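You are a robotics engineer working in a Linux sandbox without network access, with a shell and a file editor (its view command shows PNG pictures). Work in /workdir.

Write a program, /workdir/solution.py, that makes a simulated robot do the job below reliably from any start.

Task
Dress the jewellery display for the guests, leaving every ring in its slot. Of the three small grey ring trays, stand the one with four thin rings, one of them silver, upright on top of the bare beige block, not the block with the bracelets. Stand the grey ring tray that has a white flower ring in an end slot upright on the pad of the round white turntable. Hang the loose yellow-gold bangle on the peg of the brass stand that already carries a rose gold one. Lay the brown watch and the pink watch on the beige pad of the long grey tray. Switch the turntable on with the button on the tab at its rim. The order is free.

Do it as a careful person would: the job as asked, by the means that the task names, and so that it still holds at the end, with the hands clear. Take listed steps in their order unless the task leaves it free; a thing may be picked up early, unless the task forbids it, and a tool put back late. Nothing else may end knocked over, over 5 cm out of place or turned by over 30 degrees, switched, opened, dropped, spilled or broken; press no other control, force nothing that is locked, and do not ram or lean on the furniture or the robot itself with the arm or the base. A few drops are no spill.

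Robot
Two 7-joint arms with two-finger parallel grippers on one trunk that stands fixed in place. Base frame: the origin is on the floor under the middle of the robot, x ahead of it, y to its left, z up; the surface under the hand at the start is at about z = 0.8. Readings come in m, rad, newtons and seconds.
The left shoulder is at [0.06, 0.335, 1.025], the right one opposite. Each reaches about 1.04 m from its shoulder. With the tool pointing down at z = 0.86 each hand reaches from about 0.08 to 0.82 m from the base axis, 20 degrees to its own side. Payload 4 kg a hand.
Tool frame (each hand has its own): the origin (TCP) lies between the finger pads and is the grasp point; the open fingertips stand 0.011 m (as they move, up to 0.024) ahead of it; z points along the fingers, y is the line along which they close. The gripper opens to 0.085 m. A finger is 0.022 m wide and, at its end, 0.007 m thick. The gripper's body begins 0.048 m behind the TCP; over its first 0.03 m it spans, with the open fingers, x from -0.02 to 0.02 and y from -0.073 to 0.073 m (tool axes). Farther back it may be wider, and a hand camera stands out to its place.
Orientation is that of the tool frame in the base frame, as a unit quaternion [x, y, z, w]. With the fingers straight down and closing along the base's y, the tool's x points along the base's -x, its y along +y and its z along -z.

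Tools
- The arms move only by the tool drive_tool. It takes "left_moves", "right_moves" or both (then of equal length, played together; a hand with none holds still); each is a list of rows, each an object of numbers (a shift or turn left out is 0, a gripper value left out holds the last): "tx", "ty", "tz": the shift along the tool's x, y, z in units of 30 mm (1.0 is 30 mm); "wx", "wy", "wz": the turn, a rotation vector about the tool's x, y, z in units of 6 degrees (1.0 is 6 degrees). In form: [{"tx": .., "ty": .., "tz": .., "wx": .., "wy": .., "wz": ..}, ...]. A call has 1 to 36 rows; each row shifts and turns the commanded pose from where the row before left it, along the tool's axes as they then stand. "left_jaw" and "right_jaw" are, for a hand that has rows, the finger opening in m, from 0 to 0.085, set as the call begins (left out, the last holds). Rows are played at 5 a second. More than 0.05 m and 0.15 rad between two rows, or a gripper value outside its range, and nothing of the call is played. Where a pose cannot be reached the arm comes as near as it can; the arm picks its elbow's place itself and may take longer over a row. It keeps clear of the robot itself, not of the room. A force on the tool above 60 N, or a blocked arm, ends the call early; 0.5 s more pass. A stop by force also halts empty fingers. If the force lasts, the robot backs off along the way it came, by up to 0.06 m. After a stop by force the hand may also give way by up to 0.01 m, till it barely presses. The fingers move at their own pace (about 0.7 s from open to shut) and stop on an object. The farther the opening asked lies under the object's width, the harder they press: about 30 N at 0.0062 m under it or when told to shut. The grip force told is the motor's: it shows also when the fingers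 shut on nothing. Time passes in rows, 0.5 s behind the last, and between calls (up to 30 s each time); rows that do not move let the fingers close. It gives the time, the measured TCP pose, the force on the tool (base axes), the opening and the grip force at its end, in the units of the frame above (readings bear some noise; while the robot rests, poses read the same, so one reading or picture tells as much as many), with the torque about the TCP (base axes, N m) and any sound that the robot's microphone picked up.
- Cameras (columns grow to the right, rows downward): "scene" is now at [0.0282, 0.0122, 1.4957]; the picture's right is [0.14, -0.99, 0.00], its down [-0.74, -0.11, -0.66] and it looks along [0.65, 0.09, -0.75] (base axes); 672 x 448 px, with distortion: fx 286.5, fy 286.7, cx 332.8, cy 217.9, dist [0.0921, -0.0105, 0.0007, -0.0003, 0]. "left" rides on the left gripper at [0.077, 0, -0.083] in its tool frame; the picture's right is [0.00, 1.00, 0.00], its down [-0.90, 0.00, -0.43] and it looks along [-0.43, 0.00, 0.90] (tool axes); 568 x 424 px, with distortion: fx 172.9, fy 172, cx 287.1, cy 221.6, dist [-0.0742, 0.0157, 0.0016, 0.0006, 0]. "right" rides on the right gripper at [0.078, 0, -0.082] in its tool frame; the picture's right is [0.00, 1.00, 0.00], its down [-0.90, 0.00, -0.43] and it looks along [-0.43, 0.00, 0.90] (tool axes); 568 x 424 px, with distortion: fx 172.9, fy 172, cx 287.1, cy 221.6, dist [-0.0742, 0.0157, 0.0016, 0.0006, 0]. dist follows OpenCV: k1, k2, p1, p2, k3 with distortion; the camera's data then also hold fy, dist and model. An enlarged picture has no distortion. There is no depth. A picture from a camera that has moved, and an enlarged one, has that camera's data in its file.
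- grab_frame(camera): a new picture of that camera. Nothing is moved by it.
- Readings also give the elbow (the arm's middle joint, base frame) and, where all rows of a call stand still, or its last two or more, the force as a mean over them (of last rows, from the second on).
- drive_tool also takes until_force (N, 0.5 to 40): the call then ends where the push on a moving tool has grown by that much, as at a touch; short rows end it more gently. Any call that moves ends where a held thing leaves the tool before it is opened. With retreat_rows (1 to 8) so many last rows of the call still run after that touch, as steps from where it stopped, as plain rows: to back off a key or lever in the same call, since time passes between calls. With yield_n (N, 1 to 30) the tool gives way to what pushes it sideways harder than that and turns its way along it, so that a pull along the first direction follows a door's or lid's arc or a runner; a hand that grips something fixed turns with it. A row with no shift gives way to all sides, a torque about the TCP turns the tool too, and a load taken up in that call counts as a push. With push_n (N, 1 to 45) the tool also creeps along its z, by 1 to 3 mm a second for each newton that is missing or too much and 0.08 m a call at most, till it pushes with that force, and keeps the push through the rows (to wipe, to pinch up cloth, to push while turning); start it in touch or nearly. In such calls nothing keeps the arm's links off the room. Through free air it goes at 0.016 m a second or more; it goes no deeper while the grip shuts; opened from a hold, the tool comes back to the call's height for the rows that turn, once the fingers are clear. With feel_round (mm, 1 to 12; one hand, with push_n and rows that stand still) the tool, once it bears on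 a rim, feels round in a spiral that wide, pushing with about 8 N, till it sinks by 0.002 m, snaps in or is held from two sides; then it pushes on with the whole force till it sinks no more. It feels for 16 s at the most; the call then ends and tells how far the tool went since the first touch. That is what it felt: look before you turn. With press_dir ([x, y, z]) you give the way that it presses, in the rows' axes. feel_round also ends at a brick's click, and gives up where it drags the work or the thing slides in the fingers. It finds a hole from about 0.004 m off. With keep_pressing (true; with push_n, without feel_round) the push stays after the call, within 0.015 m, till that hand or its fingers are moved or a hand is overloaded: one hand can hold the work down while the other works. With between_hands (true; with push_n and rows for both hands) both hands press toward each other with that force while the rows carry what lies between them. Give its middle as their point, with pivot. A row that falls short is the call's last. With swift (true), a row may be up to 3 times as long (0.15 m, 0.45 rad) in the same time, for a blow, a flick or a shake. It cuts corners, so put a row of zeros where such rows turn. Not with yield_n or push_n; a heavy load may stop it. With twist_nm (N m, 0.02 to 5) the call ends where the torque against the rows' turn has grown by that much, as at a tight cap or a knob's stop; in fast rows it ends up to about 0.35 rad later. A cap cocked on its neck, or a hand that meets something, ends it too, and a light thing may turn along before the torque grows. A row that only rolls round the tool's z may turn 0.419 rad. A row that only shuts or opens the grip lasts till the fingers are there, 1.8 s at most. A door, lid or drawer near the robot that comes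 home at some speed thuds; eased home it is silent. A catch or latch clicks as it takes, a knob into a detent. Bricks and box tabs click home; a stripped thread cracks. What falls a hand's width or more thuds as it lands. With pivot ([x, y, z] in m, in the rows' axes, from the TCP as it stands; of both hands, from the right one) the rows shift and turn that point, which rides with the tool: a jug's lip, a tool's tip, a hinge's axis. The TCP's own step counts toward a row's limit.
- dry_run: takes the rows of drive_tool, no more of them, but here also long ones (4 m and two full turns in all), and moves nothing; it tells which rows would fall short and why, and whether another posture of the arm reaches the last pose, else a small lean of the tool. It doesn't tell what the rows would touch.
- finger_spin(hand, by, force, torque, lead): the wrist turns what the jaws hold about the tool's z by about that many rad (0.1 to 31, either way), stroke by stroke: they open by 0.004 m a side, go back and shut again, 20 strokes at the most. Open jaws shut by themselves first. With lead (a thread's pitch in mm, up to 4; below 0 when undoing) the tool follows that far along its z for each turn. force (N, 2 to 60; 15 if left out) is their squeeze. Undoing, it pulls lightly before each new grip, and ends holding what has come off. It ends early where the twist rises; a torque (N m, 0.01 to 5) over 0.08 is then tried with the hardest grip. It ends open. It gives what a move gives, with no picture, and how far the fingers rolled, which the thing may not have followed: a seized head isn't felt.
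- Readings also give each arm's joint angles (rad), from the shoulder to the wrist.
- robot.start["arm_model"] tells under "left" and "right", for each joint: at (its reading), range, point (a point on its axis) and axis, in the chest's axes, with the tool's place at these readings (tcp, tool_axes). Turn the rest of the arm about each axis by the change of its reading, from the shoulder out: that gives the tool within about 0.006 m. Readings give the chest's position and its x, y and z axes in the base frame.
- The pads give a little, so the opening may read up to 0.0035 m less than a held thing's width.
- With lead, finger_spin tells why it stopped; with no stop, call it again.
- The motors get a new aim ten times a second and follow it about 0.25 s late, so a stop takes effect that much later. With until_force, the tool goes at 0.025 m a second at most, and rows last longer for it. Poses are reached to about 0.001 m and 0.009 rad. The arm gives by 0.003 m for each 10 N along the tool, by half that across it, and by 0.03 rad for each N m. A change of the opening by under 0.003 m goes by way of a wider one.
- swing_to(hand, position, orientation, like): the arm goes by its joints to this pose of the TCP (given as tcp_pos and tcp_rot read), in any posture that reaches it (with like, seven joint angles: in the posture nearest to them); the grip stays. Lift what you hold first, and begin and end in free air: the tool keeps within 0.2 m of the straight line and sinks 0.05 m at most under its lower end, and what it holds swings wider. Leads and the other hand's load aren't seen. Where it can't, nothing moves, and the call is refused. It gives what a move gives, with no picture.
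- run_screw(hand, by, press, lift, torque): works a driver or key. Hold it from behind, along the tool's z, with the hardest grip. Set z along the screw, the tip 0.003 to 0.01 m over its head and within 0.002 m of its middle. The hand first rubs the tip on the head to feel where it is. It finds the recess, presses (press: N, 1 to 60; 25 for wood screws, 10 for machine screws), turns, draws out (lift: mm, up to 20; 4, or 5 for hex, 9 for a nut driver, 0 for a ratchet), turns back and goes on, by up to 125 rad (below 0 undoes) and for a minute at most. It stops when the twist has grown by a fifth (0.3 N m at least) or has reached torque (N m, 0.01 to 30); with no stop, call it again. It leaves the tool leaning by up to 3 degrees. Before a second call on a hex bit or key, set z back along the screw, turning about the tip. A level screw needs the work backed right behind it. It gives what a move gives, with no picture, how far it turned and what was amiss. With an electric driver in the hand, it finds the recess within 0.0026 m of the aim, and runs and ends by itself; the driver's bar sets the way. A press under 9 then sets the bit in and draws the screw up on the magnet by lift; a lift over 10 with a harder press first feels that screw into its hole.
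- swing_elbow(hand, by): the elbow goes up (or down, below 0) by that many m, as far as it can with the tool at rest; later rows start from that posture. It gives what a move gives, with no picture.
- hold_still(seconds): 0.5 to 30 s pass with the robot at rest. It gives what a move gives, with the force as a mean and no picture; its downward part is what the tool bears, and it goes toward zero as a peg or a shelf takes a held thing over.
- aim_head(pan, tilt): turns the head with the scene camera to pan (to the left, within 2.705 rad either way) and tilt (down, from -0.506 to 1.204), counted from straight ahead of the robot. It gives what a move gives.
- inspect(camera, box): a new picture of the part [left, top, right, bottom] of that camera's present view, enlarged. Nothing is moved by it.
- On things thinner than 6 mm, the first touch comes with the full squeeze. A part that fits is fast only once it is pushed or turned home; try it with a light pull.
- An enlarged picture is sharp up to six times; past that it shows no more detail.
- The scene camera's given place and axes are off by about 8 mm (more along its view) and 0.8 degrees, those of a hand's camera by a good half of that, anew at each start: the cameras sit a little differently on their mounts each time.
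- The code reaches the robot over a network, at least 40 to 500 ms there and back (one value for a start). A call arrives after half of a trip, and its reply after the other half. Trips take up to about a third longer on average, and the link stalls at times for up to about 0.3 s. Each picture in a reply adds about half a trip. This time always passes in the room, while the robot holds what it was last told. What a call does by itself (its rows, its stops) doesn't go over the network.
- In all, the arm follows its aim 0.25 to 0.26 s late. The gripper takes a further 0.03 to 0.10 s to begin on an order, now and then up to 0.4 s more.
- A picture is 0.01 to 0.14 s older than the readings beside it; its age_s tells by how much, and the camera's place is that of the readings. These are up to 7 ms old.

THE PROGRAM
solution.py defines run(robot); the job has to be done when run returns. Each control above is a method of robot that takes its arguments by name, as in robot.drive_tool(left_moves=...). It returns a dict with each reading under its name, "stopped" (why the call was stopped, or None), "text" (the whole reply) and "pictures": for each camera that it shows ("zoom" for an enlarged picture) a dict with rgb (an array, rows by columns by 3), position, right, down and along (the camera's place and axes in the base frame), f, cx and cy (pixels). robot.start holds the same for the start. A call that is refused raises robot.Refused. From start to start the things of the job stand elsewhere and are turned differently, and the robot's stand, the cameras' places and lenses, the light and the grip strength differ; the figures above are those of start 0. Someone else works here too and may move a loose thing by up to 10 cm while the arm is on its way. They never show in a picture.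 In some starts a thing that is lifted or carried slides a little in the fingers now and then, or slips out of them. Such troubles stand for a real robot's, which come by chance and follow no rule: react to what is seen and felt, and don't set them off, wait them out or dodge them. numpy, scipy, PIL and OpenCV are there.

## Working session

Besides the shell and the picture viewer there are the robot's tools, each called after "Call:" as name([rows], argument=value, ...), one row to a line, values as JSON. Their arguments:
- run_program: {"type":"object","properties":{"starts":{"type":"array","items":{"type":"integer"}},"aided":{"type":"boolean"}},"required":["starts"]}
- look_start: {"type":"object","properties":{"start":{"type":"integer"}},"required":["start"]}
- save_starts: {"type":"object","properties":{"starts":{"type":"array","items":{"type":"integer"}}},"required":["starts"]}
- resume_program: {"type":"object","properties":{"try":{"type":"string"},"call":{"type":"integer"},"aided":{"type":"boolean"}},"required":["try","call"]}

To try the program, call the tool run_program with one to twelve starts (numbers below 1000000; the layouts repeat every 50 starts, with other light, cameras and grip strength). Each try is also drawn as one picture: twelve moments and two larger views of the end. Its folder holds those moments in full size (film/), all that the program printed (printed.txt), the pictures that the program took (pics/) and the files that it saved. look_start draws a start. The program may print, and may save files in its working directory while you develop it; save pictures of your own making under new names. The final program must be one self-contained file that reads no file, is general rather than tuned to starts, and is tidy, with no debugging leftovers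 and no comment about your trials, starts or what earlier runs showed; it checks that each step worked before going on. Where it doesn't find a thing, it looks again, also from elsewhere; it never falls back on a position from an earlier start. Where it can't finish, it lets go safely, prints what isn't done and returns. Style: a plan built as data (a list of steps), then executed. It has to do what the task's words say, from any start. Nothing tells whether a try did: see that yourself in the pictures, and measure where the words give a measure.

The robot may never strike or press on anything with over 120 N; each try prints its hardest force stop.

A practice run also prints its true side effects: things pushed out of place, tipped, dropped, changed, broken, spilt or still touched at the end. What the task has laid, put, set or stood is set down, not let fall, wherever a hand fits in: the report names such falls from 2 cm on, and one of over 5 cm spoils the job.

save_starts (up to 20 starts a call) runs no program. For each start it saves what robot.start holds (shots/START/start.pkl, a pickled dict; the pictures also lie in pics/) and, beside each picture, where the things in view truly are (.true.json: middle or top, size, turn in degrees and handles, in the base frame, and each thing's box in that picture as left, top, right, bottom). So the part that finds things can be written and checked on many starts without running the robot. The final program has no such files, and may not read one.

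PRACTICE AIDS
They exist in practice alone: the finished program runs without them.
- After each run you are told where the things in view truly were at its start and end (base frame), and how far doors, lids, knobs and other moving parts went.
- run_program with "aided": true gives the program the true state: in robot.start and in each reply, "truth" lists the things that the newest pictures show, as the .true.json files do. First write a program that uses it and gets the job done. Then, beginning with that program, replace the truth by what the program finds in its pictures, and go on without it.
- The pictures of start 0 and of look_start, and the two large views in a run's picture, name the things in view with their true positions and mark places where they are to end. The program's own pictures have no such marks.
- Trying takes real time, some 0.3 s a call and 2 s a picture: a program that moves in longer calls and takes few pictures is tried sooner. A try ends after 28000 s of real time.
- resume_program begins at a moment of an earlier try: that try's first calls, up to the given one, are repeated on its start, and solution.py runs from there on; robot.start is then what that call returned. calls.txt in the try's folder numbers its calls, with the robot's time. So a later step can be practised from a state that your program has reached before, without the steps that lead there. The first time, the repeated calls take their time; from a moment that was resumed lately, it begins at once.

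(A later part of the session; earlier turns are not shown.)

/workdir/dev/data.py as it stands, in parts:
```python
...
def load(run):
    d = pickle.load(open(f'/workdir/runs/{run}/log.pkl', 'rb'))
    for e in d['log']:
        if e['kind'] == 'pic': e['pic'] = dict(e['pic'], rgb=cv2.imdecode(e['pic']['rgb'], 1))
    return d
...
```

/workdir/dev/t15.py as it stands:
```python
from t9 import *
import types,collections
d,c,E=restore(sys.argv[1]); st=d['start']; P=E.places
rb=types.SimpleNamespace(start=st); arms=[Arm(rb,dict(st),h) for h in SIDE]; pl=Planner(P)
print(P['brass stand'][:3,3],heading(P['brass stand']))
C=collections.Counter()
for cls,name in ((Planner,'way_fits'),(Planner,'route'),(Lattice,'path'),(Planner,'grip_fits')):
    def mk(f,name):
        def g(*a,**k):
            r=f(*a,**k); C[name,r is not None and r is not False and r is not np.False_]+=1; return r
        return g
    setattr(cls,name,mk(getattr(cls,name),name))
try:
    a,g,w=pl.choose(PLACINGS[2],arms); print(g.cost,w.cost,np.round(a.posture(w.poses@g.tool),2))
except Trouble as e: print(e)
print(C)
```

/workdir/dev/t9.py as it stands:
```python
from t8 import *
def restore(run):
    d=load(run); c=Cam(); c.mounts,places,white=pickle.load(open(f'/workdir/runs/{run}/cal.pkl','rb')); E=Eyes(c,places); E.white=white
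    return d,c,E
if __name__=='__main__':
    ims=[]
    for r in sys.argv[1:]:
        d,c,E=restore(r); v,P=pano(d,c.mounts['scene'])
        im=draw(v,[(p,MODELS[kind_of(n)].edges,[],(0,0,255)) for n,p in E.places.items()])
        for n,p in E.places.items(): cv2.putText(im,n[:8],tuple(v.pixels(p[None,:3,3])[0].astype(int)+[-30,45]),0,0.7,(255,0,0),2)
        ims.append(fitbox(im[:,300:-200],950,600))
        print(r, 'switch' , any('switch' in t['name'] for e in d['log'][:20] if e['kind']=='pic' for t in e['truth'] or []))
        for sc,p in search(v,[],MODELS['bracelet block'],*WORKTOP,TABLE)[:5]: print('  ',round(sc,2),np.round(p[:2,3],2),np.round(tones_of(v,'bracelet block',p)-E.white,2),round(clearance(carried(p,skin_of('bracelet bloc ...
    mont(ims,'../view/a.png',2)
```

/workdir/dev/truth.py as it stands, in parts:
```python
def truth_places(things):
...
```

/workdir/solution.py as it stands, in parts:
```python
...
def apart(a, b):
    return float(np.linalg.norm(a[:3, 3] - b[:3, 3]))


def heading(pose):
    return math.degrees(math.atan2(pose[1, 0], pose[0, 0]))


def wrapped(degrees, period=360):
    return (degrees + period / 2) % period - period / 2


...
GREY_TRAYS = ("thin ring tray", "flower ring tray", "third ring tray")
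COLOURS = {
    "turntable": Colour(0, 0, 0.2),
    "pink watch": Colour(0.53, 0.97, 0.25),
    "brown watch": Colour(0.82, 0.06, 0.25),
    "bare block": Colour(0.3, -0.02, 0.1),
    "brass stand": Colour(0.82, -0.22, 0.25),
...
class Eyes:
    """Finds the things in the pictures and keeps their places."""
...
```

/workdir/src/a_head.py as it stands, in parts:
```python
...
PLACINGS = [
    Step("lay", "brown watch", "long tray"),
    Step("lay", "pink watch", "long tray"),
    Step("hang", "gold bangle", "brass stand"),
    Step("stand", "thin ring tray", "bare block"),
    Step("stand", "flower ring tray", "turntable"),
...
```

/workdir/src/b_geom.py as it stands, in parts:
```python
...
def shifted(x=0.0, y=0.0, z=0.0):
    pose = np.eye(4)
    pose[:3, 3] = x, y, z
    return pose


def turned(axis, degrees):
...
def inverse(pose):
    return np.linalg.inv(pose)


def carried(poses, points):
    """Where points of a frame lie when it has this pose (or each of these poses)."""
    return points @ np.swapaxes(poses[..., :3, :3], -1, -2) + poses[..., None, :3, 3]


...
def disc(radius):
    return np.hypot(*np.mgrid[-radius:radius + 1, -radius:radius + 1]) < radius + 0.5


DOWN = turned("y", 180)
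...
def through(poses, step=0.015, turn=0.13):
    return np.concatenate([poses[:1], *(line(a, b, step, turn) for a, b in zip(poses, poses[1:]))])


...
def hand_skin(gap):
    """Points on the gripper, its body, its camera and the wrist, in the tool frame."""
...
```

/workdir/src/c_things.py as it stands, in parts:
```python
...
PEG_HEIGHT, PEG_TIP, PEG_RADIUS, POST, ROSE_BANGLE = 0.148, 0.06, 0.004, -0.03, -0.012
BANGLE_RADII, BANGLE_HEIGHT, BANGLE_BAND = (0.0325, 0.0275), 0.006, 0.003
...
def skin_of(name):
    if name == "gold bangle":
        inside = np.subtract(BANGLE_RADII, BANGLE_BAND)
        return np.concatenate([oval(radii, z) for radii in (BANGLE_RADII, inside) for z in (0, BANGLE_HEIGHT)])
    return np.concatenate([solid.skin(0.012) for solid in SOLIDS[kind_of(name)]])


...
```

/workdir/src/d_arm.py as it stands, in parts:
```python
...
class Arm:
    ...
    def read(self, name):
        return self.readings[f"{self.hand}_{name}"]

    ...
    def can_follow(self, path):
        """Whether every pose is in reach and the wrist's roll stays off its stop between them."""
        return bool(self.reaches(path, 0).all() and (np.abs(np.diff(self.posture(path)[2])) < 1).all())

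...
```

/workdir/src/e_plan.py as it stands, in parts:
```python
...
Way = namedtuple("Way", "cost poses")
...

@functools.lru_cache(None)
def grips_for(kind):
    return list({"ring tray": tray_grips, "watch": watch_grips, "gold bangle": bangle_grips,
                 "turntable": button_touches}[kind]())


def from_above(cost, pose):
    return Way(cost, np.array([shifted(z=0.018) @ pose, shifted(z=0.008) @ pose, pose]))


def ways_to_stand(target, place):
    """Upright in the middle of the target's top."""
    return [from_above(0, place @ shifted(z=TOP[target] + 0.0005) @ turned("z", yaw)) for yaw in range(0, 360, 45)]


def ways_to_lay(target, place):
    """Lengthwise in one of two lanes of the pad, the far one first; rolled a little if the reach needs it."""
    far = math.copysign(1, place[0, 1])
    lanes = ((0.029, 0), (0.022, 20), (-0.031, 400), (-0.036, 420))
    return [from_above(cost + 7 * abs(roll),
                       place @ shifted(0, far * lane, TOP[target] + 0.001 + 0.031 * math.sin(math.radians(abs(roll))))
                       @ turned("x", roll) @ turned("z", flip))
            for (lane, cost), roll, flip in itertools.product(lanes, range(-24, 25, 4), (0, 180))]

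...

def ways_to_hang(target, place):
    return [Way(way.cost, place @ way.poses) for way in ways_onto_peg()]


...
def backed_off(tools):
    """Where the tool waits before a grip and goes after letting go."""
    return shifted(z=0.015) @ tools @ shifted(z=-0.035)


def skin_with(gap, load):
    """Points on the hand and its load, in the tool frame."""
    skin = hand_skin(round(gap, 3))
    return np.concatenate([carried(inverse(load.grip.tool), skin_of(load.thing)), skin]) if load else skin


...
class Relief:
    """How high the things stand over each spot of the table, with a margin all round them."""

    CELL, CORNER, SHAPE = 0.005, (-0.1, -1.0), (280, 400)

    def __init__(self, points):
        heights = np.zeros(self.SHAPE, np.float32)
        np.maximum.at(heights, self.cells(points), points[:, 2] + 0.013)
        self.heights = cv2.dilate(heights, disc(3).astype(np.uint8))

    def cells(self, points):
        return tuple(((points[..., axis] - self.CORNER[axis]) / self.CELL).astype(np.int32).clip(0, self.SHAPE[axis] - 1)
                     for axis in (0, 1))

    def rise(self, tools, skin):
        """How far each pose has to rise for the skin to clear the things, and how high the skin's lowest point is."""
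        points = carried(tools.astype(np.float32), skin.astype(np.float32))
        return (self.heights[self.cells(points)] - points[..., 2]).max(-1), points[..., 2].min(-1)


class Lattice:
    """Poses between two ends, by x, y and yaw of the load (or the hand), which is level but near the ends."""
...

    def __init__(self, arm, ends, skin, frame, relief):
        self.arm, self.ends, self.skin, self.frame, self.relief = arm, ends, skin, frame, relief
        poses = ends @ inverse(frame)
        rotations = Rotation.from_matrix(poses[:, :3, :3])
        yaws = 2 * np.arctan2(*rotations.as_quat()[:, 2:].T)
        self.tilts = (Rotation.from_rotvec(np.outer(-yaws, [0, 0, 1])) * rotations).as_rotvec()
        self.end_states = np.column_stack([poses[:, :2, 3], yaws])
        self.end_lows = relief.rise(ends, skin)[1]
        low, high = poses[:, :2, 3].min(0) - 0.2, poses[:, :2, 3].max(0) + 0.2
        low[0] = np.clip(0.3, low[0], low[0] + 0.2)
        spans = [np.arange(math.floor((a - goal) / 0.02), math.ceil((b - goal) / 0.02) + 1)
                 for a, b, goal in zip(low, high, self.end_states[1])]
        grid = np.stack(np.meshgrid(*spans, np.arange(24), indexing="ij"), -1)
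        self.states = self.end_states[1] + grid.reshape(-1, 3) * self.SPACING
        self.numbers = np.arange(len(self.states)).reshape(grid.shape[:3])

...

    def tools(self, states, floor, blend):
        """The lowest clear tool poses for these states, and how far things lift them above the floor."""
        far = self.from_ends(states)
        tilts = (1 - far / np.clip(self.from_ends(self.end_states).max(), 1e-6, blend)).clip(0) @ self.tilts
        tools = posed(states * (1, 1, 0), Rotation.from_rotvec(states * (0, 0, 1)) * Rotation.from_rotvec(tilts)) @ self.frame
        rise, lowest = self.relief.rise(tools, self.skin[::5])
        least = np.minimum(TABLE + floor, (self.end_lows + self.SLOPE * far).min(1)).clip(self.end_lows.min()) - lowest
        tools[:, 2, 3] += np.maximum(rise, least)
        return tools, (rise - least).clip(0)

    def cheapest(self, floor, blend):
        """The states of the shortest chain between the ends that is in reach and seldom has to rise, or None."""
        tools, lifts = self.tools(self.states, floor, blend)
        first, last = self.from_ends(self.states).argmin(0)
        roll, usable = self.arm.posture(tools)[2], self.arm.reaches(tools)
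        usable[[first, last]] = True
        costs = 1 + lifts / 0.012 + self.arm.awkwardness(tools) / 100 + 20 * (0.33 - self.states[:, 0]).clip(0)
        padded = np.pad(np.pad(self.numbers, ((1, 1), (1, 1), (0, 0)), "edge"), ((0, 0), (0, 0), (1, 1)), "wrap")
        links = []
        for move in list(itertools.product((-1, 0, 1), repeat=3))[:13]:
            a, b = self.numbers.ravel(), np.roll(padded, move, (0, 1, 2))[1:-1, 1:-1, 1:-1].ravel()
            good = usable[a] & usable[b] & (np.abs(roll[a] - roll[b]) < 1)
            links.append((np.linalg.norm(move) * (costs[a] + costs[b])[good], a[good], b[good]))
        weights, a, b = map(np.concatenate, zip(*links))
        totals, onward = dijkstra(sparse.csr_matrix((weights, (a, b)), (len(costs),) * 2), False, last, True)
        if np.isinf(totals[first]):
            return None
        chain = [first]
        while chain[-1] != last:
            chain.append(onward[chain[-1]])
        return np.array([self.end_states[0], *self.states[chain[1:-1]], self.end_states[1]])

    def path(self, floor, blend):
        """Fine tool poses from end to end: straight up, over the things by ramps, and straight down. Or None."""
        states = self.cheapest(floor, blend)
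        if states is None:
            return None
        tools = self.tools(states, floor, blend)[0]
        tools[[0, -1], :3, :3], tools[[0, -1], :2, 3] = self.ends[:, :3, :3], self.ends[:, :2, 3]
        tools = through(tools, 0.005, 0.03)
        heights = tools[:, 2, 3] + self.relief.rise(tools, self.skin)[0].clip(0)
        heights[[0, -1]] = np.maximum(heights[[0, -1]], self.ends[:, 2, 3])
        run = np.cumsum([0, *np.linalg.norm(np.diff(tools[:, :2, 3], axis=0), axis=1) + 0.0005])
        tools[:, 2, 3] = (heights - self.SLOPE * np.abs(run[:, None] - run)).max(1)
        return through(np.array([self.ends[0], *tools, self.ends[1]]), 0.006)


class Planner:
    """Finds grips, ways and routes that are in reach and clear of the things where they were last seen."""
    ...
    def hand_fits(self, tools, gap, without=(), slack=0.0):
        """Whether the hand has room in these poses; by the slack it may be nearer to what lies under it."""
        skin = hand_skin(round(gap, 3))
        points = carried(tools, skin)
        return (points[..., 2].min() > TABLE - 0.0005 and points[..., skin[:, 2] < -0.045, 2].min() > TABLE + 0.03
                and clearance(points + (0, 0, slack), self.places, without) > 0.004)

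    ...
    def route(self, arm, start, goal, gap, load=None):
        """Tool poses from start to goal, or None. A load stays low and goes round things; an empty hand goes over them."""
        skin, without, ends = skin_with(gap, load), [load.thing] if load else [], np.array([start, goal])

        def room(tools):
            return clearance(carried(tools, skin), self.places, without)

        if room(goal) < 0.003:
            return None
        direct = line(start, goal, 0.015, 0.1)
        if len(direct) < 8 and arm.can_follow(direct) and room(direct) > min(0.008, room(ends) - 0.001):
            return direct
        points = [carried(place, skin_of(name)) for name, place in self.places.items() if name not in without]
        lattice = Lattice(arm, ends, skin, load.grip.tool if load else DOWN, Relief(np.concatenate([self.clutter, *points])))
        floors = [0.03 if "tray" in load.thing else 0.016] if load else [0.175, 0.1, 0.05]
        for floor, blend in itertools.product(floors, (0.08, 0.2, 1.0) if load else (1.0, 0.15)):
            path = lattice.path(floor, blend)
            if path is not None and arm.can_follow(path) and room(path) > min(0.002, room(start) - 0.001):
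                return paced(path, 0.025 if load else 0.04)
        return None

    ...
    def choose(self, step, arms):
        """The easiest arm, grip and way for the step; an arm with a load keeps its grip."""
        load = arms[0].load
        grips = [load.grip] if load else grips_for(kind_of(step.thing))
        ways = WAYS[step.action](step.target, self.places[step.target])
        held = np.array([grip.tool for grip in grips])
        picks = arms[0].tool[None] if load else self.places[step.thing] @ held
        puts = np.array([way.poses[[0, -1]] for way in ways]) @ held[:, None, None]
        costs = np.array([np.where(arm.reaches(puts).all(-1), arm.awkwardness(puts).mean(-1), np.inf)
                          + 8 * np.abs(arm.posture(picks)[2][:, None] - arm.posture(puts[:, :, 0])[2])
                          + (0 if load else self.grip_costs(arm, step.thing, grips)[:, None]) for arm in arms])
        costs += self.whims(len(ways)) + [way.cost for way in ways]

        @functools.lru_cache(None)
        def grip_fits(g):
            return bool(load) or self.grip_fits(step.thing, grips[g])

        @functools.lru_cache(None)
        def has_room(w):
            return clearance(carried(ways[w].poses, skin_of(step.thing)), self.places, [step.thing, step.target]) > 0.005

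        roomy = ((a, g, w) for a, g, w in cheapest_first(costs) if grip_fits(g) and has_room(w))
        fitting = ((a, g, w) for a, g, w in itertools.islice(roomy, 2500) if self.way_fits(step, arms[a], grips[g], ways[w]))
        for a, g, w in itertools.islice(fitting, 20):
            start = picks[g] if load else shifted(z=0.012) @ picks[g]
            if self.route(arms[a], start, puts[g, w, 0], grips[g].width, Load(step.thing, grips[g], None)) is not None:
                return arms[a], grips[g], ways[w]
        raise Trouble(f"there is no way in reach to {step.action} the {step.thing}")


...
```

```bash
cd /workdir && python3 - <<'EOF'
p='src/e_plan.py'; s=open(p).read()
s=s.replace('''def skin_with(gap, load):
    """Points on the hand and its load, in the tool frame."""
    skin = hand_skin(round(gap, 3))
''','''def skin_with(gap, load, thinning=1):
    """Points on the hand and its load, in the tool frame."""
    skin = hand_skin(round(gap, 3))[::thinning]
''')
s=s.replace('''    """How high the things stand over each spot of the table, with a margin all round them."""

    CELL, CORNER, SHAPE = 0.005, (-0.1, -1.0), (280, 400)

    def __init__(self, points):
        heights = np.zeros(self.SHAPE, np.float32)
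        np.maximum.at(heights, self.cells(points), points[:, 2] + 0.013)
        self.heights = cv2.dilate(heights, disc(3).astype(np.uint8))
''','''    """How high the things stand over each spot of the table, with a margin round them, for a skin that passes."""

    CELL, CORNER, SHAPE = 0.005, (-0.1, -1.0), (280, 400)

    def __init__(self, points, margin, skin):
        heights = np.zeros(self.SHAPE, np.float32)
        np.maximum.at(heights, self.cells(points), points[:, 2] + 0.013)
        self.heights = cv2.dilate(heights, disc(round(margin / self.CELL)).astype(np.uint8))
        self.skin = skin.astype(np.float32)
''')
s=s.replace('''    def rise(self, tools, skin):''','''    def rise(self, tools):''').replace("carried(tools.astype(np.float32), skin.astype(np.float32))","carried(tools.astype(np.float32), self.skin)")
s=s.replace('''    def __init__(self, arm, ends, skin, frame, relief):
        self.arm, self.ends, self.skin, self.frame, self.relief = arm, ends, skin, frame, relief
        poses = ends @ inverse(frame)
''','''    def __init__(self, arm, ends, gap, load, points):
        self.arm, self.ends, self.frame = arm, ends, load.grip.tool if load else DOWN
        self.wide, self.close = Relief(points, 0.025, skin_with(gap, load, 7)), Relief(points, 0.015, skin_with(gap, load))
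        poses = ends @ inverse(self.frame)
''')
s=s.replace("self.end_lows = relief.rise(ends, skin)[1]","self.end_lows = self.close.rise(ends)[1]")
s=s.replace("def tools(self, states, floor, blend):","def tools(self, states, relief, floor, blend):")
s=s.replace("rise, lowest = self.relief.rise(tools, self.skin[::5])","rise, lowest = relief.rise(tools)")
s=s.replace("self.tools(self.states, floor, blend)","self.tools(self.states, self.wide, floor, blend)")
s=s.replace("self.tools(states, floor, blend)[0]","self.tools(states, self.close, floor, blend)[0]")
s=s.replace("self.relief.rise(tools, self.skin)[0]","self.close.rise(tools)[0]")
s=s.replace("Lattice(arm, ends, skin, load.grip.tool if load else DOWN, Relief(np.concatenate([self.clutter, *points])))","Lattice(arm, ends, gap, load, np.concatenate([self.clutter, *points]))")
open(p,'w').write(s)
EOF
cd dev; cat >> t15.py <<'EOF'
C.clear()
def way_fits(self, step, arm, grip, way):
    tools = way.poses @ grip.tool; leaving = through([tools[-1], backed_off(tools[-1])])
    C[bool(self.hand_fits(leaving, grip.width + 0.007, [step.thing])),arm.can_follow(leaving),tuple(bool(self.hand_fits(t,grip.width,[step.thing])) for t in tools),arm.can_follow(through(tools))]+=1
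    return False
Planner.way_fits=way_fits
try: pl.choose(PLACINGS[2],arms)
except Trouble: pass
for k,v in C.most_common(12): print(k,v)
EOF
python3 t15.py 006_start2; grep -i "gold" ../runs/006_start2/printed.txt
```

```text
[ 0.83793492 -0.28047082  0.8       ] 17.345555439260266
there is no way in reach to hang the gold bangle
Counter({('way_fits', False): 2500, ('grip_fits', True): 28})
(False, True, (False, False, False, False), False) 1355
(False, True, (True, False, False, False), False) 362
(False, True, (False, False, False, False), True) 241
(False, True, (True, False, False, False), True) 154
(False, True, (True, True, False, False), False) 135
(False, True, (True, True, False, False), True) 78
(False, True, (False, True, False, False), False) 74
(False, True, (False, True, False, False), True) 62
('grip_fits', True) 28
(True, True, (True, True, False, False), False) 17
(False, True, (True, True, True, False), True) 9
(True, True, (True, True, False, False), True) 6
choose gold bangle right g17 w98 picklean 40 putlean 44 t 135.3 real 239
  find gold bangle [ 0.416 -0.337  0.8  ] off [0. 0. 0.] [0]
  held gold bangle off [-0.0002 -0.0005  0.0004] tilt 0 want 0 dyaw 0
  held gold bangle off [ 0.0006  0.0005 -0.0005] tilt 80 want 80 dyaw 0
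  held gold bangle off [-0.0001 -0.001   0.0002] tilt 80 want 80 dyaw 0
  find gold bangle [ 0.863 -0.271  0.926] off [ 0.0034  0.0017 -0.0165] [95]
```

```bash
cd /workdir && python3 - <<'EOF'
p='src/e_plan.py'; s=open(p).read()
a=s.index('@functools.lru_cache(None)\ndef ways_onto_peg'); b=s.index('def ways_to_hang')
s=s[:a]+'''@functools.lru_cache(None)
def ways_onto_peg():
    """In the stand's frame: before the peg's tip, along the peg, upright, and down until the bangle nearly hangs.

    It is best threaded while it still slants, since a bangle that falls on its edge rolls away.
    """
    ways = []
    slants = [(-42, last) for last in range(-40, 31, 10)] + [(both, both) for both in range(-30, 41, 10)]
    for side, swing, slant, roll in itertools.product((0, 180), (0, 15, -15), slants, np.arange(0, 360, 22.5)):
        first, last = (turned("z", side + swing) @ turned("y", 90 + angle) @ turned("z", roll) @ shifted(z=-BANGLE_HEIGHT / 2)
                       for angle in slant)
        threaded, hung = carried(np.array([first, last]), skin_of("gold bangle"))
        crest = hung[(np.abs(hung[:, 1]) < PEG_RADIUS + 0.001) & (hung[:, 2] > 0)]
        x = max(0.025 - crest[:, 0].mean() / 2, ROSE_BANGLE + 0.011 - threaded[:, 0].min())
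        sag = crest[:, 2].min() - PEG_RADIUS - 0.002
        for short in (0, 0.005, 0.01) if x + crest[:, 0].mean() < PEG_TIP - 0.024 else ():
            stops = ((PEG_TIP + 0.02 - threaded[:, 0].min(), 0, first), (x, 0, first), (x, 0, last), (x, sag - short, last))
            ways.append(Way(1.5 * abs(slant[1]) + 4 * min(slant[0] + 42, 40) + 1.5 * abs(swing) + 6000 * short,
                            np.array([shifted(along, 0, PEG_HEIGHT - down) @ ring for along, down, ring in stops])))
    return ways


'''+s[b:]
s=s.replace('''        leaving = through([tools[-1], backed_off(tools[-1])])
        return (self.hand_fits(leaving, grip.width + 0.007, [step.thing], slack) and arm.can_follow(leaving)
                and self.hand_fits(through(tools), grip.width, [step.thing], slack) and arm.can_follow(through(tools)))
''','''        if not self.hand_fits(tools[-1], grip.width + 0.007, [step.thing], slack):
            return False
        coming, leaving = through(tools), through([tools[-1], backed_off(tools[-1])])
        return (arm.can_follow(coming) and self.hand_fits(coming, grip.width, [step.thing], slack)
                and arm.can_follow(leaving) and self.hand_fits(leaving, grip.width + 0.007, [step.thing], slack))
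''')
s=s.replace("itertools.islice(roomy, 2500)","itertools.islice(roomy, 15000)")
open(p,'w').write(s)
EOF
cd dev; head -16 t15.py > t15b.py; sed -i '/^C.clear/,$d' t15.py; time python3 t15.py 006_start2; export OMP_NUM_THREADS=1 OPENBLAS_NUM_THREADS=1; (python3 test_plan.py ../view/a.png 0 1 2 3 4 5 6 7 8 9 > /tmp/p1.txt 2>&1 &  python3 test_plan.py ../view/b.png 10 11 12 13 14 15 16 17 18 > /tmp/p2.txt 2>&1; wait); cat /tmp/p1.txt /tmp/p2.txt | sed -E 's/ lean [^ ]+ tilt [^ ]+//g'
```

```text
[ 0.83793492 -0.28047082  0.8       ] 17.345555439260266
27 170.5 [[0.68 0.6  0.6  0.6 ]
 [0.9  0.84 0.84 0.83]
 [2.72 2.45 2.45 2.42]]
Counter({('way_fits', False): 5607, ('grip_fits', True): 30, ('path', False): 2, ('way_fits', True): 1, ('path', True): 1, ('route', True): 1})
0 brown: l g56 w20 1s n31 hi0 | pink : l g24 w420 2s n48 hi0 | gold : r g2 w0 4s n30 hi13 | thin : l g2 w0 1s n11 hi6 | flowe: l g2 w0 1s n18 hi0 | btn r 0
1 brown: l g62 w0 1s n26 hi0 | pink : l g2 w428 3s n44 hi0 | gold : r g2 w0 4s n53 hi13 | thin : l g2 w0 1s n19 hi7 | flowe: r g8 w0 2s n31 hi0 | btn r 30
2 brown: l g32 w56 1s n28 hi0 | pink : l g36 w400 2s n46 hi0 | gold : r g27 w170 22s n38 hi11 | thin : l g8 w0 1s n25 hi6 | flowe: r g2 w0 1s n11 hi0 | btn r 0
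3 brown: l g62 w0 1s n22 hi0 | pink : l g2 w428 2s n34 hi0 | gold : r g2 w0 4s n32 hi5 | thin : l g2 w0 1s n19 hi6 | flowe: r g2 w0 1s n10 hi0 | btn r 0
4 brown: l g56 w20 2s n29 hi0 | pink : l g2 w448 2s n31 hi0 | gold : r g2 w0 3s n20 hi10 | thin : r g8 w0 1s n25 hi6 | flowe: r g2 w0 1s n21 hi0 | btn r 0
5 brown: l g2 w84 1s n28 hi0 | pink : l g2 w428 2s n30 hi0 | gold : r g2 w45 4s n50 hi12 | thin : l g8 w0 1s n20 hi5 | flowe: l g18 w0 2s n43 hi2 | btn r 0
6 brown: l g52 w28 1s n26 hi0 | pink : l g46 w400 2s n46 hi0 | gold : r g2 w15 4s n37 hi8 | thin : l g28 w0 1s n28 hi5 | flowe: l g2 w0 1s n24 hi1 | btn r 0
7 brown: l g56 w84 2s n30 hi0 | pink : l g56 w400 2s n40 hi0 | gold : r g2 w0 3s n21 hi8 | thin : l g8 w0 1s n19 hi7 | flowe: r g28 w0 2s n28 hi0 | btn r 0
8 brown: l g46 w0 1s n37 hi0 | pink : l g2 w400 2s n23 hi0 | gold : r g2 w0 4s n61 hi9 | thin : l g2 w0 1s n27 hi6 | flowe: r g2 w0 0s n10 hi0 | btn r 0
9 brown: l g2 w84 2s n25 hi0 | pink : l g2 w428 3s n25 hi0 | gold : r g2 w15 3s n17 hi12 | thin : l g2 w0 1s n12 hi6 | flowe: l g2 w0 1s n26 hi0 | btn l 0
10 brown: l g62 w56 1s n28 hi0 | pink : l g52 w400 3s n35 hi0 | gold : r g17 w0 3s n25 hi12 | thin : l g2 w0 1s n18 hi8 | flowe: r g2 w0 1s n9 hi0 | btn r 0
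11 brown: l g32 w0 1s n35 hi0 | pink : l g2 w400 3s n40 hi0 | gold : r g2 w30 4s n39 hi11 | thin : r g8 w0 1s n25 hi6 | flowe: r g2 w0 1s n14 hi0 | btn r 0
12 brown: l g62 w0 2s n27 hi0 | pink : l g2 w428 3s n28 hi0 | gold : r g12 w0 5s n52 hi5 | thin : l g8 w0 1s n28 hi7 | flowe: l g2 w0 1s n28 hi0 | btn r 0
13 brown: l g62 w76 1s n29 hi0 | pink : l g56 w420 2s n42 hi11 | gold : r g2 w0 3s n19 hi11 | thin : r g18 w0 1s n23 hi6 | flowe: r g8 w0 1s n17 hi0 | btn r 0
14 brown: l g56 w0 2s n34 hi0 | pink : l g36 w400 2s n39 hi0 | gold : r g2 w0 4s n54 hi10 | thin : r g18 w0 1s n33 hi6 | flowe: r g2 w0 1s n17 hi0 | btn r 0
15 brown: l g20 w84 1s n22 hi0 | pink : l g32 w400 2s n47 hi0 | gold : r g2 w45 3s n33 hi13 | thin : l g2 w0 1s n14 hi6 | flowe: r g2 w0 1s n15 hi0 | btn r 0
16 brown: l g46 w56 1s n23 hi0 | pink : l g46 w400 3s n28 hi0 | gold : r g2 w0 3s n16 hi9 | thin : l g8 w0 1s n17 hi5 | flowe: l g8 w0 1s n31 hi2 | btn r 0
17 brown: l g62 w0 2s n23 hi0 | pink : l g2 w428 2s n31 hi0 | gold : r g2 w0 4s n35 hi6 | thin : r g8 w0 1s n29 hi5 | flowe: r g2 w0 1s n13 hi0 | btn r 0
18 brown: l g42 w0 1s n24 hi0 | pink : l g2 w400 2s n36 hi0 | gold : r g23 w30 4s n30 hi5 | thin : l g2 w0 1s n19 hi6 | flowe: r g2 w0 1s n19 hi0 | btn r 20
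real	0m21.862s
user	0m21.141s
sys	0m1.235s
```

```bash
cd /workdir && cat > dev/log.py <<'EOF'


# ===== dev logging =====
import pickle, time as _time, traceback
LOG = []; TRUTH = {}; _T0 = _time.time(); _TR = open('trace.txt', 'w'); _NOW = [0.0]
def say(*a): print('%6.1f' % _NOW[0], *a, file=_TR, flush=True)
_print = print
def print(*a, **k):
    if 'file' not in k: say('>>>', *a)
    _print(*a, **k)
class Spy:
    def __init__(s, r):
        s._r = r; s.start = r.start; s.Refused = r.Refused; s.last = dict(r.start); s.see(r.start); s.n = 0
    def see(s, rep):
        for t in rep.get('truth') or []:
            o = TRUTH.get(t['name'])
            if o and rep.get('pictures') and s.last.get('time') is not None:
                a, b = (np.array(x.get('centre') or x.get('top')) for x in (o, t))
                if np.linalg.norm(a - b) > 0.004 and abs(a[2] - b[2]) < 0.003 and a[2] < 0.86 and 'ring' != t['name'][-4:] and 'chain' not in t['name']: say('TRUTH moved', t['name'], a, b)
            TRUTH[t['name']] = t
    def __getattr__(s, name):
        def call(**k):
            s.n += 1
            try: rep = getattr(s._r, name)(**k)
            except s.Refused as e: say('REFUSED', name, e); raise
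            if 'time' in rep: s.last.update({a: b for a, b in rep.items() if a not in ('pictures', 'truth')}); _NOW[0] = rep['time']
            if rep.get('pictures'):
                s.see(rep); p = dict(next(iter(rep['pictures'].values())))
                p['rgb'] = cv2.imencode('.png', p['rgb'])[1]
                LOG.append(dict(kind='pic', camera=k.get('camera'), pic=p, truth=rep.get('truth'), all=dict(TRUTH), state={a: b for a, b in s.last.items() if 'tcp' in a or 'gap' in a or a == 'time'}))
            if name == 'drive_tool' and rep['stopped']:
                h = 'left' if 'left_moves' in k else 'right'
                say('stop call', s.n, h, k.get('until_force'), rep[h + '_tcp_pos'], rep[h + '_force'], rep[h + '_finger_gap'], rep['stopped'][:80])
            if name == 'dry_run' and 'fall short' in rep['text']: say('dry', rep['text'][:300])
            if name == 'swing_to': say('swing', rep['stopped'])
            return rep
        return call
def _wrap(cls, name, tell):
    f = getattr(cls, name)
    def g(self, *a, **k):
        n = len(LOG); r = f(self, *a, **k); tell(self, r, n, *a, **k); return r
    setattr(cls, name, g)
def _inc(t): return round(math.degrees(math.acos(min(1, -t[2, 2]))))
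_wrap(Planner, 'choose', lambda self, r, n, step, arms: say(f"choose {step.thing} {r[0].hand} g{r[1].cost:.0f} w{r[2].cost:.0f} lean {_inc(r[1].tool)}/{_inc(r[2].poses[-1] @ r[1].tool)}"))
_wrap(Planner, 'route', lambda self, r, n, arm, start, goal, *a: r is None and say('no route', arm.hand, np.round(start[:3, 3], 3), np.round(goal[:3, 3], 3)))
def _seek(self, r, n, name, view, screens, reach=0.13):
    pics = [e for e in LOG if e['kind'] == 'pic']; t = truth_places(list(TRUTH.values())).get(name); p = self.places.get(name); err = ''
    if t is not None and p is not None:
        if name == 'gold bangle': p = p @ shifted(z=0.003); t = t @ shifted(z=0.003)
        e = (p - t)[:3, 3] * 1000; per = {'bare block': 90, 'turntable': 360, 'brass stand': 360}.get(name, 180)
        err = f"{np.round(e, 1)} {wrapped(heading(p) - heading(t), per):.0f}" + (' BIG' if np.linalg.norm(e) > 6 else '')
    say('seek', name, pics[-1]['camera'], 'pic', len(pics) - 1, 'ok' if r else 'MISS', err)
    LOG.append(dict(kind='seek', name=name, screens=[(a, [tuple(x) for x in b]) for a, b in screens], reach=reach, result=r, before=_BEFORE[0], places=dict(self.places), mounts={k: v.copy() for k, v in self.cameras.mounts.items()}, white=self.white))
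_BEFORE = [None]; _s = Eyes.seek
def _seek0(self, *a, **k): _BEFORE[0] = dict(self.places); return _s(self, *a, **k)
Eyes.seek = _seek0
_wrap(Eyes, 'seek', _seek)
_wrap(Eyes, 'spin', lambda self, r, n, *a: say('spin %.2f' % r))
_wrap(Eyes, 'rings', lambda self, r, n, name, *a: say('rings', name, np.round(r, 2)))
def _named(self, r, n, rings):
    P = truth_places(list(TRUTH.values())); say('named', [round(1000 * apart(P[k], self.places[k])) for k in GREY_TRAYS if k in P])
_wrap(Eyes, 'name_trays', _named)
_wrap(Eyes, 'take_stock', lambda self, r, n, *a: say('stock missing', [k for k in COLOURS if k not in self.places]))
_wrap(Job, 'complete', lambda self, r, n, step: say('== step', step.action, step.thing, r, 'call', self.robot.n, 'real', round(_time.time() - _T0)))
_wrap(Job, 'pick_up', lambda self, arm, n, step: say('picked', arm.gap, 'call', self.robot.n))
_wrap(Job, 'let_go', lambda self, r, n, arm: say('let go', 'call', self.robot.n))
_run = run
def run(robot):
    try: _run(Spy(robot))
    except Exception: say(traceback.format_exc()); raise
    finally:
        pickle.dump(dict(log=LOG, start={k: v for k, v in robot.start.items()}), open('log.pkl', 'wb'))
EOF
cat > dev/build.sh <<'EOF'
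#!/bin/bash
# usage: build.sh [log]   (no arg: the clean program)
cd /workdir
case "$1" in
 log) cat src/[a-z]_*.py dev/truth.py dev/log.py $2 > solution.py;;
 *) cat src/[a-z]_*.py > solution.py;;
esac
python3 -m py_compile solution.py && wc -l solution.py
EOF
dev/build.sh log; python3 -m pyflakes solution.py 2>&1 | head
```

```text
1651 solution.py
python3.13: No module named pyflakes
```

Call:
run_program(starts=[0,1,6,8], aided=true)

```text
start 0: the program ran to its end; ended at 597 s after 319 calls; force stops 0; side effects: none; picture: runs/008_start0/film.png
truly, at the start (base frame, m): knot ring tray middle [0.451, 0.199, 0.811], turned 175.0 degrees; small block top top [0.4, 0.066, 0.852], turned -46.0 degrees; shell ring tray middle [0.654, 0.074, 0.811], turned -33.0 degrees; turntable pad top [0.368, -0.12, 0.834], turned -97.0 degrees; gold bangle middle [0.42, -0.394, 0.803], turned 136.0 degrees; bangle stand peg top [0.41, -0.259, 0.952], turned 179.0 degrees; brown watch middle [0.453, 0.369, 0.805], turned 152.0 degrees; watch tray pad top [0.813, 0.274, 0.832], turned -90.0 degrees; pink watch middle [0.255, 0.23, 0.805], turned 92.0 degrees; turntable switch middle [0.288, -0.111, 0.816], slid to -0.0 (shut 0.0, open 0.002); round rose gold bangle middle [0.41, -0.289, 0.922], turned 179.0 degrees; turntable plate middle [0.368, -0.12, 0.831], turned to 0.0 degrees (shut 0.0, open 360.0); brass bangle stand middle [0.41, -0.272, 0.877], turned 179.0 degrees; display turntable middle [0.356, -0.119, 0.813], turned -97.0 degrees; small display block middle [0.4, 0.066, 0.826], turned -48.0 degrees; bracelet display block middle [0.618, 0.218, 0.827], turned -90.0 degrees
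truly, at the end (base frame, m): knot ring tray middle [0.399, 0.067, 0.863], turned 177.0 degrees; small block top top [0.4, 0.066, 0.852], turned -46.0 degrees; shell ring tray middle [0.369, -0.121, 0.845], turned 58.0 degrees; turntable pad top [0.368, -0.12, 0.834], turned -32.0 degrees; gold bangle middle [0.411, -0.253, 0.923], turned 50.0 degrees; bangle stand peg top [0.41, -0.259, 0.952], turned 179.0 degrees; brown watch middle [0.837, 0.274, 0.837], turned -91.0 degrees; watch tray pad top [0.813, 0.274, 0.832], turned -90.0 degrees; pink watch middle [0.785, 0.272, 0.837], turned -90.0 degrees; turntable switch middle [0.288, -0.111, 0.816], slid to -0.0 (shut 0.0, open 0.002); round rose gold bangle middle [0.41, -0.289, 0.922], turned 179.0 degrees; terminal clear key middle [0.501, -0.726, 0.827], slid to -0.0 (shut 0.0, open 0.002); terminal zero key middle [0.501, -0.75, 0.827], slid to -0.0 (shut 0.0, open 0.002); terminal seven key middle [0.522, -0.726, 0.827], slid to -0.0 (shut 0.0, open 0.002); pink gift card middle [0.53, -0.635, 0.8], turned -2.0 degrees; terminal eight key middle [0.522, -0.75, 0.827], slid to -0.0 (shut 0.0, open 0.002)
truly, parts that move: turntable switch slides from 0 (shut) to 2 (open) mm: -0 at the start, -0 to 0.9 on the way, -0 at the end; turntable plate turns from 0 (shut) to 360 (open) degrees: 0 at the start, -0.2 to 261.9 on the way, 261.9 at the end; terminal clear key slides from 0 (shut) to 2 (open) mm: -0 at the start, -0 to -0 on the way, -0 at the end; terminal zero key slides from 0 (shut) to 2 (open) mm: -0 at the start, -0 to -0 on the way, -0 at the end; terminal seven key slides from 0 (shut) to 2 (open) mm: -0 at the start, -0 to -0 on the way, -0 at the end; cleaning drawer slides from 0 (shut) to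 280 (open) mm: 0 at the start, 0 to 0 on the way, 0 at the end; pink ring box lid turns from 0 (shut) to 100 (open) degrees: -0 at the start, -0 to -0 on the way, -0 at the end; terminal eight key slides from 0 (shut) to 2 (open) mm: -0 at the start, -0 to -0 on the way, -0 at the end
Trouble with 'lay the pink watch': the pink watch has slipped out of the fingers.
Trouble with 'lay the pink watch': the pink watch is not seen on the long tray.
Trouble with 'stand the flower ring tray': the flower ring tray touches something before it gets to the turntable.

start 1: the program ran to its end; ended at 517 s after 270 calls; force stops 0; side effects: none; picture: runs/008_start1/film.png
truly, at the start (base frame, m): knot ring tray middle [0.502, 0.19, 0.811], turned 69.0 degrees; small block top top [0.353, -0.048, 0.852], turned 97.0 degrees; shell ring tray middle [0.736, -0.08, 0.811], turned -114.0 degrees; turntable pad top [0.285, -0.236, 0.834], turned -82.0 degrees; gold bangle middle [0.423, -0.36, 0.803], turned 112.0 degrees; bangle stand peg top [0.644, -0.359, 0.953], turned 2.0 degrees; brown watch middle [0.482, 0.353, 0.805], turned -152.0 degrees; watch tray pad top [0.813, 0.224, 0.832], turned -90.0 degrees; pink watch middle [0.303, 0.15, 0.805], turned -29.0 degrees; turntable switch middle [0.205, -0.248, 0.816], slid to -0.0 (shut 0.0, open 0.002); round rose gold bangle middle [0.644, -0.328, 0.922], turned 2.0 degrees; rose gold butterfly bracelet chain middle [0.599, 0.13, 0.844]; silver butterfly bracelet chain middle [0.636, 0.131, 0.846]; bracelet display block middle [0.618, 0.168, 0.827], turned -90.0 degrees; small display block middle [0.353, -0.048, 0.826], turned 95.0 degrees; turntable plate middle [0.285, -0.236, 0.831],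 turned to 0.0 degrees (shut 0.0, open 360.0)
truly, at the end (base frame, m): knot ring tray middle [0.353, -0.048, 0.863], turned 50.0 degrees; small block top top [0.353, -0.048, 0.852], turned 97.0 degrees; shell ring tray middle [0.285, -0.236, 0.845], turned 61.0 degrees; turntable pad top [0.285, -0.236, 0.834], turned -30.0 degrees; gold bangle middle [0.644, -0.366, 0.924], turned -154.0 degrees; bangle stand peg top [0.644, -0.359, 0.953], turned 2.0 degrees; brown watch middle [0.841, 0.219, 0.837], turned -91.0 degrees; watch tray pad top [0.813, 0.224, 0.832], turned -90.0 degrees; pink watch middle [0.782, 0.223, 0.837], turned 91.0 degrees; turntable switch middle [0.205, -0.248, 0.816], slid to -0.0 (shut 0.0, open 0.002); green ring dish middle [0.55, 0.64, 0.809], turned -90.0 degrees; guarantee card middle [0.55, -0.602, 0.8], turned -90.0 degrees; scale tare key middle [0.498, 0.764, 0.819], slid to -0.0 (shut 0.0, open 0.002); pink gift card middle [0.53, -0.685, 0.8], turned -2.0 degrees; terminal clear key middle [0.501, -0.776, 0.827], slid to -0.0 (shut 0.0, open 0.002); terminal seven key middle [0.522, -0.776, 0.827], slid to -0.0 (shut 0.0, open 0.002)
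truly, parts that move: turntable switch slides from 0 (shut) to 2 (open) mm: -0 at the start, -0 to 1 on the way, -0 at the end; turntable plate turns from 0 (shut) to 360 (open) degrees: 0 at the start, -0.1 to 287.3 on the way, 287.3 at the end; scale tare key slides from 0 (shut) to 2 (open) mm: -0 at the start, -0 to -0 on the way, -0 at the end; terminal clear key slides from 0 (shut) to 2 (open) mm: -0 at the start, -0 to -0 on the way, -0 at the end; cleaning drawer slides from 0 (shut) to 280 (open) mm: 0 at the start, 0 to 0 on the way, 0 at the end; pink ring box lid turns from 0 (shut) to 100 (open) degrees: -0 at the start, -0 to -0 on the way, -0 at the end; packing drawer slides from 0 (shut) to 280 (open) mm: 0 at the start, 0 to 0 on the way, 0 at the end; terminal seven key slides from 0 (shut) to 2 (open) mm: -0 at the start, -0 to -0 on the way, -0 at the end

start 6: the program ran to its end; ended at 547 s after 276 calls; force stops 0; side effects: none; picture: runs/008_start6/film.png
truly, at the start (base frame, m): knot ring tray middle [0.744, 0.047, 0.811], turned 173.0 degrees; small block top top [0.268, 0.172, 0.852], turned 62.0 degrees; shell ring tray middle [0.663, 0.065, 0.811], turned -167.0 degrees; turntable pad top [0.36, -0.08, 0.834], turned -90.0 degrees; gold bangle middle [0.3, -0.346, 0.803], turned -72.0 degrees; bangle stand peg top [0.481, -0.246, 0.953], turned 168.0 degrees; brown watch middle [0.519, 0.381, 0.806], turned -93.0 degrees; watch tray pad top [0.813, 0.324, 0.832], turned -90.0 degrees; pink watch middle [0.244, 0.37, 0.805], turned 83.0 degrees; turntable switch middle [0.279, -0.08, 0.816], slid to -0.0 (shut 0.0, open 0.002); round rose gold bangle middle [0.475, -0.276, 0.922], turned 169.0 degrees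; bracelet display block middle [0.618, 0.268, 0.827], turned -90.0 degrees; wreath ring tray middle [0.545, 0.025, 0.811], turned -91.0 degrees; small display block middle [0.268, 0.172, 0.826], turned 60.0 degrees; turntable plate middle [0.36, -0.08, 0.831], turned to 0.0 degrees (shut 0.0, open 360.0); brass bangle stand middle [0.479, -0.258, 0.878], turned 168.0 degrees
truly, at the end (base frame, m): knot ring tray middle [0.267, 0.173, 0.863], turned -120.0 degrees; small block top top [0.268, 0.172, 0.852], turned 62.0 degrees; shell ring tray middle [0.36, -0.08, 0.845], turned 135.0 degrees; turntable pad top [0.36, -0.08, 0.834], turned -90.0 degrees; gold bangle middle [0.48, -0.239, 0.924], turned -56.0 degrees; bangle stand peg top [0.481, -0.246, 0.953], turned 168.0 degrees; brown watch middle [0.84, 0.321, 0.837], turned -90.0 degrees; watch tray pad top [0.813, 0.324, 0.832], turned -90.0 degrees; pink watch middle [0.78, 0.323, 0.837], turned 91.0 degrees; turntable switch middle [0.279, -0.08, 0.816], slid to -0.0 (shut 0.0, open 0.002); terminal clear key middle [0.501, -0.676, 0.827], slid to -0.0 (shut 0.0, open 0.002); terminal zero key middle [0.501, -0.7, 0.827], slid to -0.0 (shut 0.0, open 0.002); terminal seven key middle [0.522, -0.676, 0.827], slid to -0.0 (shut 0.0, open 0.002); terminal enter key middle [0.501, -0.724, 0.827], slid to -0.0 (shut 0.0, open 0.002); terminal eight key middle [0.522, -0.7, 0.827], slid to -0.0 (shut 0.0, open 0.002); terminal four key middle [0.543, -0.676, 0.827], slid to -0.0 (shut 0.0, open 0.002)
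truly, parts that move: turntable switch slides from 0 (shut) to 2 (open) mm: -0 at the start, -0 to -0 on the way, -0 at the end; turntable plate turns from 0 (shut) to 360 (open) degrees: 0 at the start, -0.3 to 0 on the way, -0.3 at the end; terminal clear key slides from 0 (shut) to 2 (open) mm: -0 at the start, -0 to -0 on the way, -0 at the end; terminal zero key slides from 0 (shut) to 2 (open) mm: -0 at the start, -0 to -0 on the way, -0 at the end; terminal seven key slides from 0 (shut) to 2 (open) mm: -0 at the start, -0 to -0 on the way, -0 at the end; terminal enter key slides from 0 (shut) to 2 (open) mm: -0 at the start, -0 to -0 on the way, -0 at the end; terminal eight key slides from 0 (shut) to 2 (open) mm: -0 at the start, -0 to -0 on the way, -0 at the end; terminal four key slides from 0 (shut) to 2 (open) mm: -0 at the start, -0 to -0 on the way, -0 at the end
Trouble with 'lay the pink watch': the pink watch has slipped out of the fingers.
Trouble with 'lay the pink watch': the pink watch has slipped out of the fingers.

start 8: the program ran to its end; ended at 504 s after 265 calls; force stops 0; side effects: terminal tipped; terminal on the floor; ink pad was pushed out of place; terminal was pushed out of place; terminal was dropped, not set down; picture: runs/008_start8/film.png
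truly, at the start (base frame, m): knot ring tray middle [0.643, 0.071, 0.811], turned 77.0 degrees; small block top top [0.266, -0.024, 0.852], turned 10.0 degrees; shell ring tray middle [0.4, -0.044, 0.811], turned 15.0 degrees; turntable pad top [0.36, -0.18, 0.834], turned -90.0 degrees; gold bangle middle [0.326, -0.324, 0.803], turned 83.0 degrees; bangle stand peg top [0.476, -0.521, 0.952], turned 8.0 degrees; brown watch middle [0.422, 0.219, 0.805], turned -86.0 degrees; watch tray pad top [0.792, 0.246, 0.832], turned 96.0 degrees; pink watch middle [0.326, 0.351, 0.805], turned -96.0 degrees; turntable switch middle [0.279, -0.18, 0.816], slid to -0.0 (shut 0.0, open 0.002); round rose gold bangle middle [0.472, -0.491, 0.922], turned 8.0 degrees; turntable plate middle [0.36, -0.18, 0.831], turned to 0.0 degrees (shut 0.0, open 360.0); brass bangle stand middle [0.475, -0.508, 0.877], turned 8.0 degrees; display turntable middle [0.348, -0.18, 0.813], turned -90.0 degrees; wreath ring tray middle [0.545, -0.075, 0.811], turned -91.0 degrees; pink ring box lid middle [0.67, -0.45, 0.836], turned to -0.0 degrees (shut 0.0, open 100.0)
truly, at the end (base frame, m): knot ring tray middle [0.265, -0.026, 0.863], turned 7.0 degrees; small block top top [0.266, -0.024, 0.852], turned 10.0 degrees; shell ring tray middle [0.362, -0.181, 0.845], turned 43.0 degrees; turntable pad top [0.36, -0.18, 0.834], turned -47.0 degrees; gold bangle middle [0.477, -0.526, 0.923], turned -131.0 degrees; bangle stand peg top [0.476, -0.521, 0.952], turned 8.0 degrees; brown watch middle [0.825, 0.241, 0.838], turned 96.0 degrees; watch tray pad top [0.793, 0.246, 0.832], turned 96.0 degrees; pink watch middle [0.761, 0.244, 0.837], turned -84.0 degrees; turntable switch middle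 [0.279, -0.18, 0.816], slid to -0.0 (shut 0.0, open 0.002); round rose gold bangle middle [0.472, -0.491, 0.922], turned 8.0 degrees; brass bangle stand middle [0.475, -0.508, 0.877], turned 8.0 degrees; guarantee card middle [0.55, -0.602, 0.8], turned -90.0 degrees; pink gift card middle [0.53, -0.685, 0.8], turned -2.0 degrees; green ring dish middle [0.55, 0.64, 0.809], turned -90.0 degrees; scale tare key middle [0.498, 0.764, 0.819], slid to -0.0 (shut 0.0, open 0.002)
truly, parts that move: turntable switch slides from 0 (shut) to 2 (open) mm: -0 at the start, -0 to 1 on the way, -0 at the end; turntable plate turns from 0 (shut) to 360 (open) degrees: 0 at the start, -0.2 to 262.3 on the way, 262.3 at the end; pink ring box lid turns from 0 (shut) to 100 (open) degrees: -0 at the start, -0 to -0 on the way, -0 at the end; scale tare key slides from 0 (shut) to 2 (open) mm: -0 at the start, -0 to -0 on the way, -0 at the end; terminal clear key slides from 0 (shut) to 2 (open) mm: -0 at the start, -0 to -0 on the way, -0 at the end; cleaning drawer slides from 0 (shut) to 280 (open) mm: 0 at the start, 0 to 0 on the way, 0 at the end; packing drawer slides from 0 (shut) to 280 (open) mm: 0 at the start, 0 to 0 on the way, 0 at the end; terminal zero key slides from 0 (shut) to 2 (open) mm: -0 at the start, -0 to -0 on the way, -0 at the end
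```

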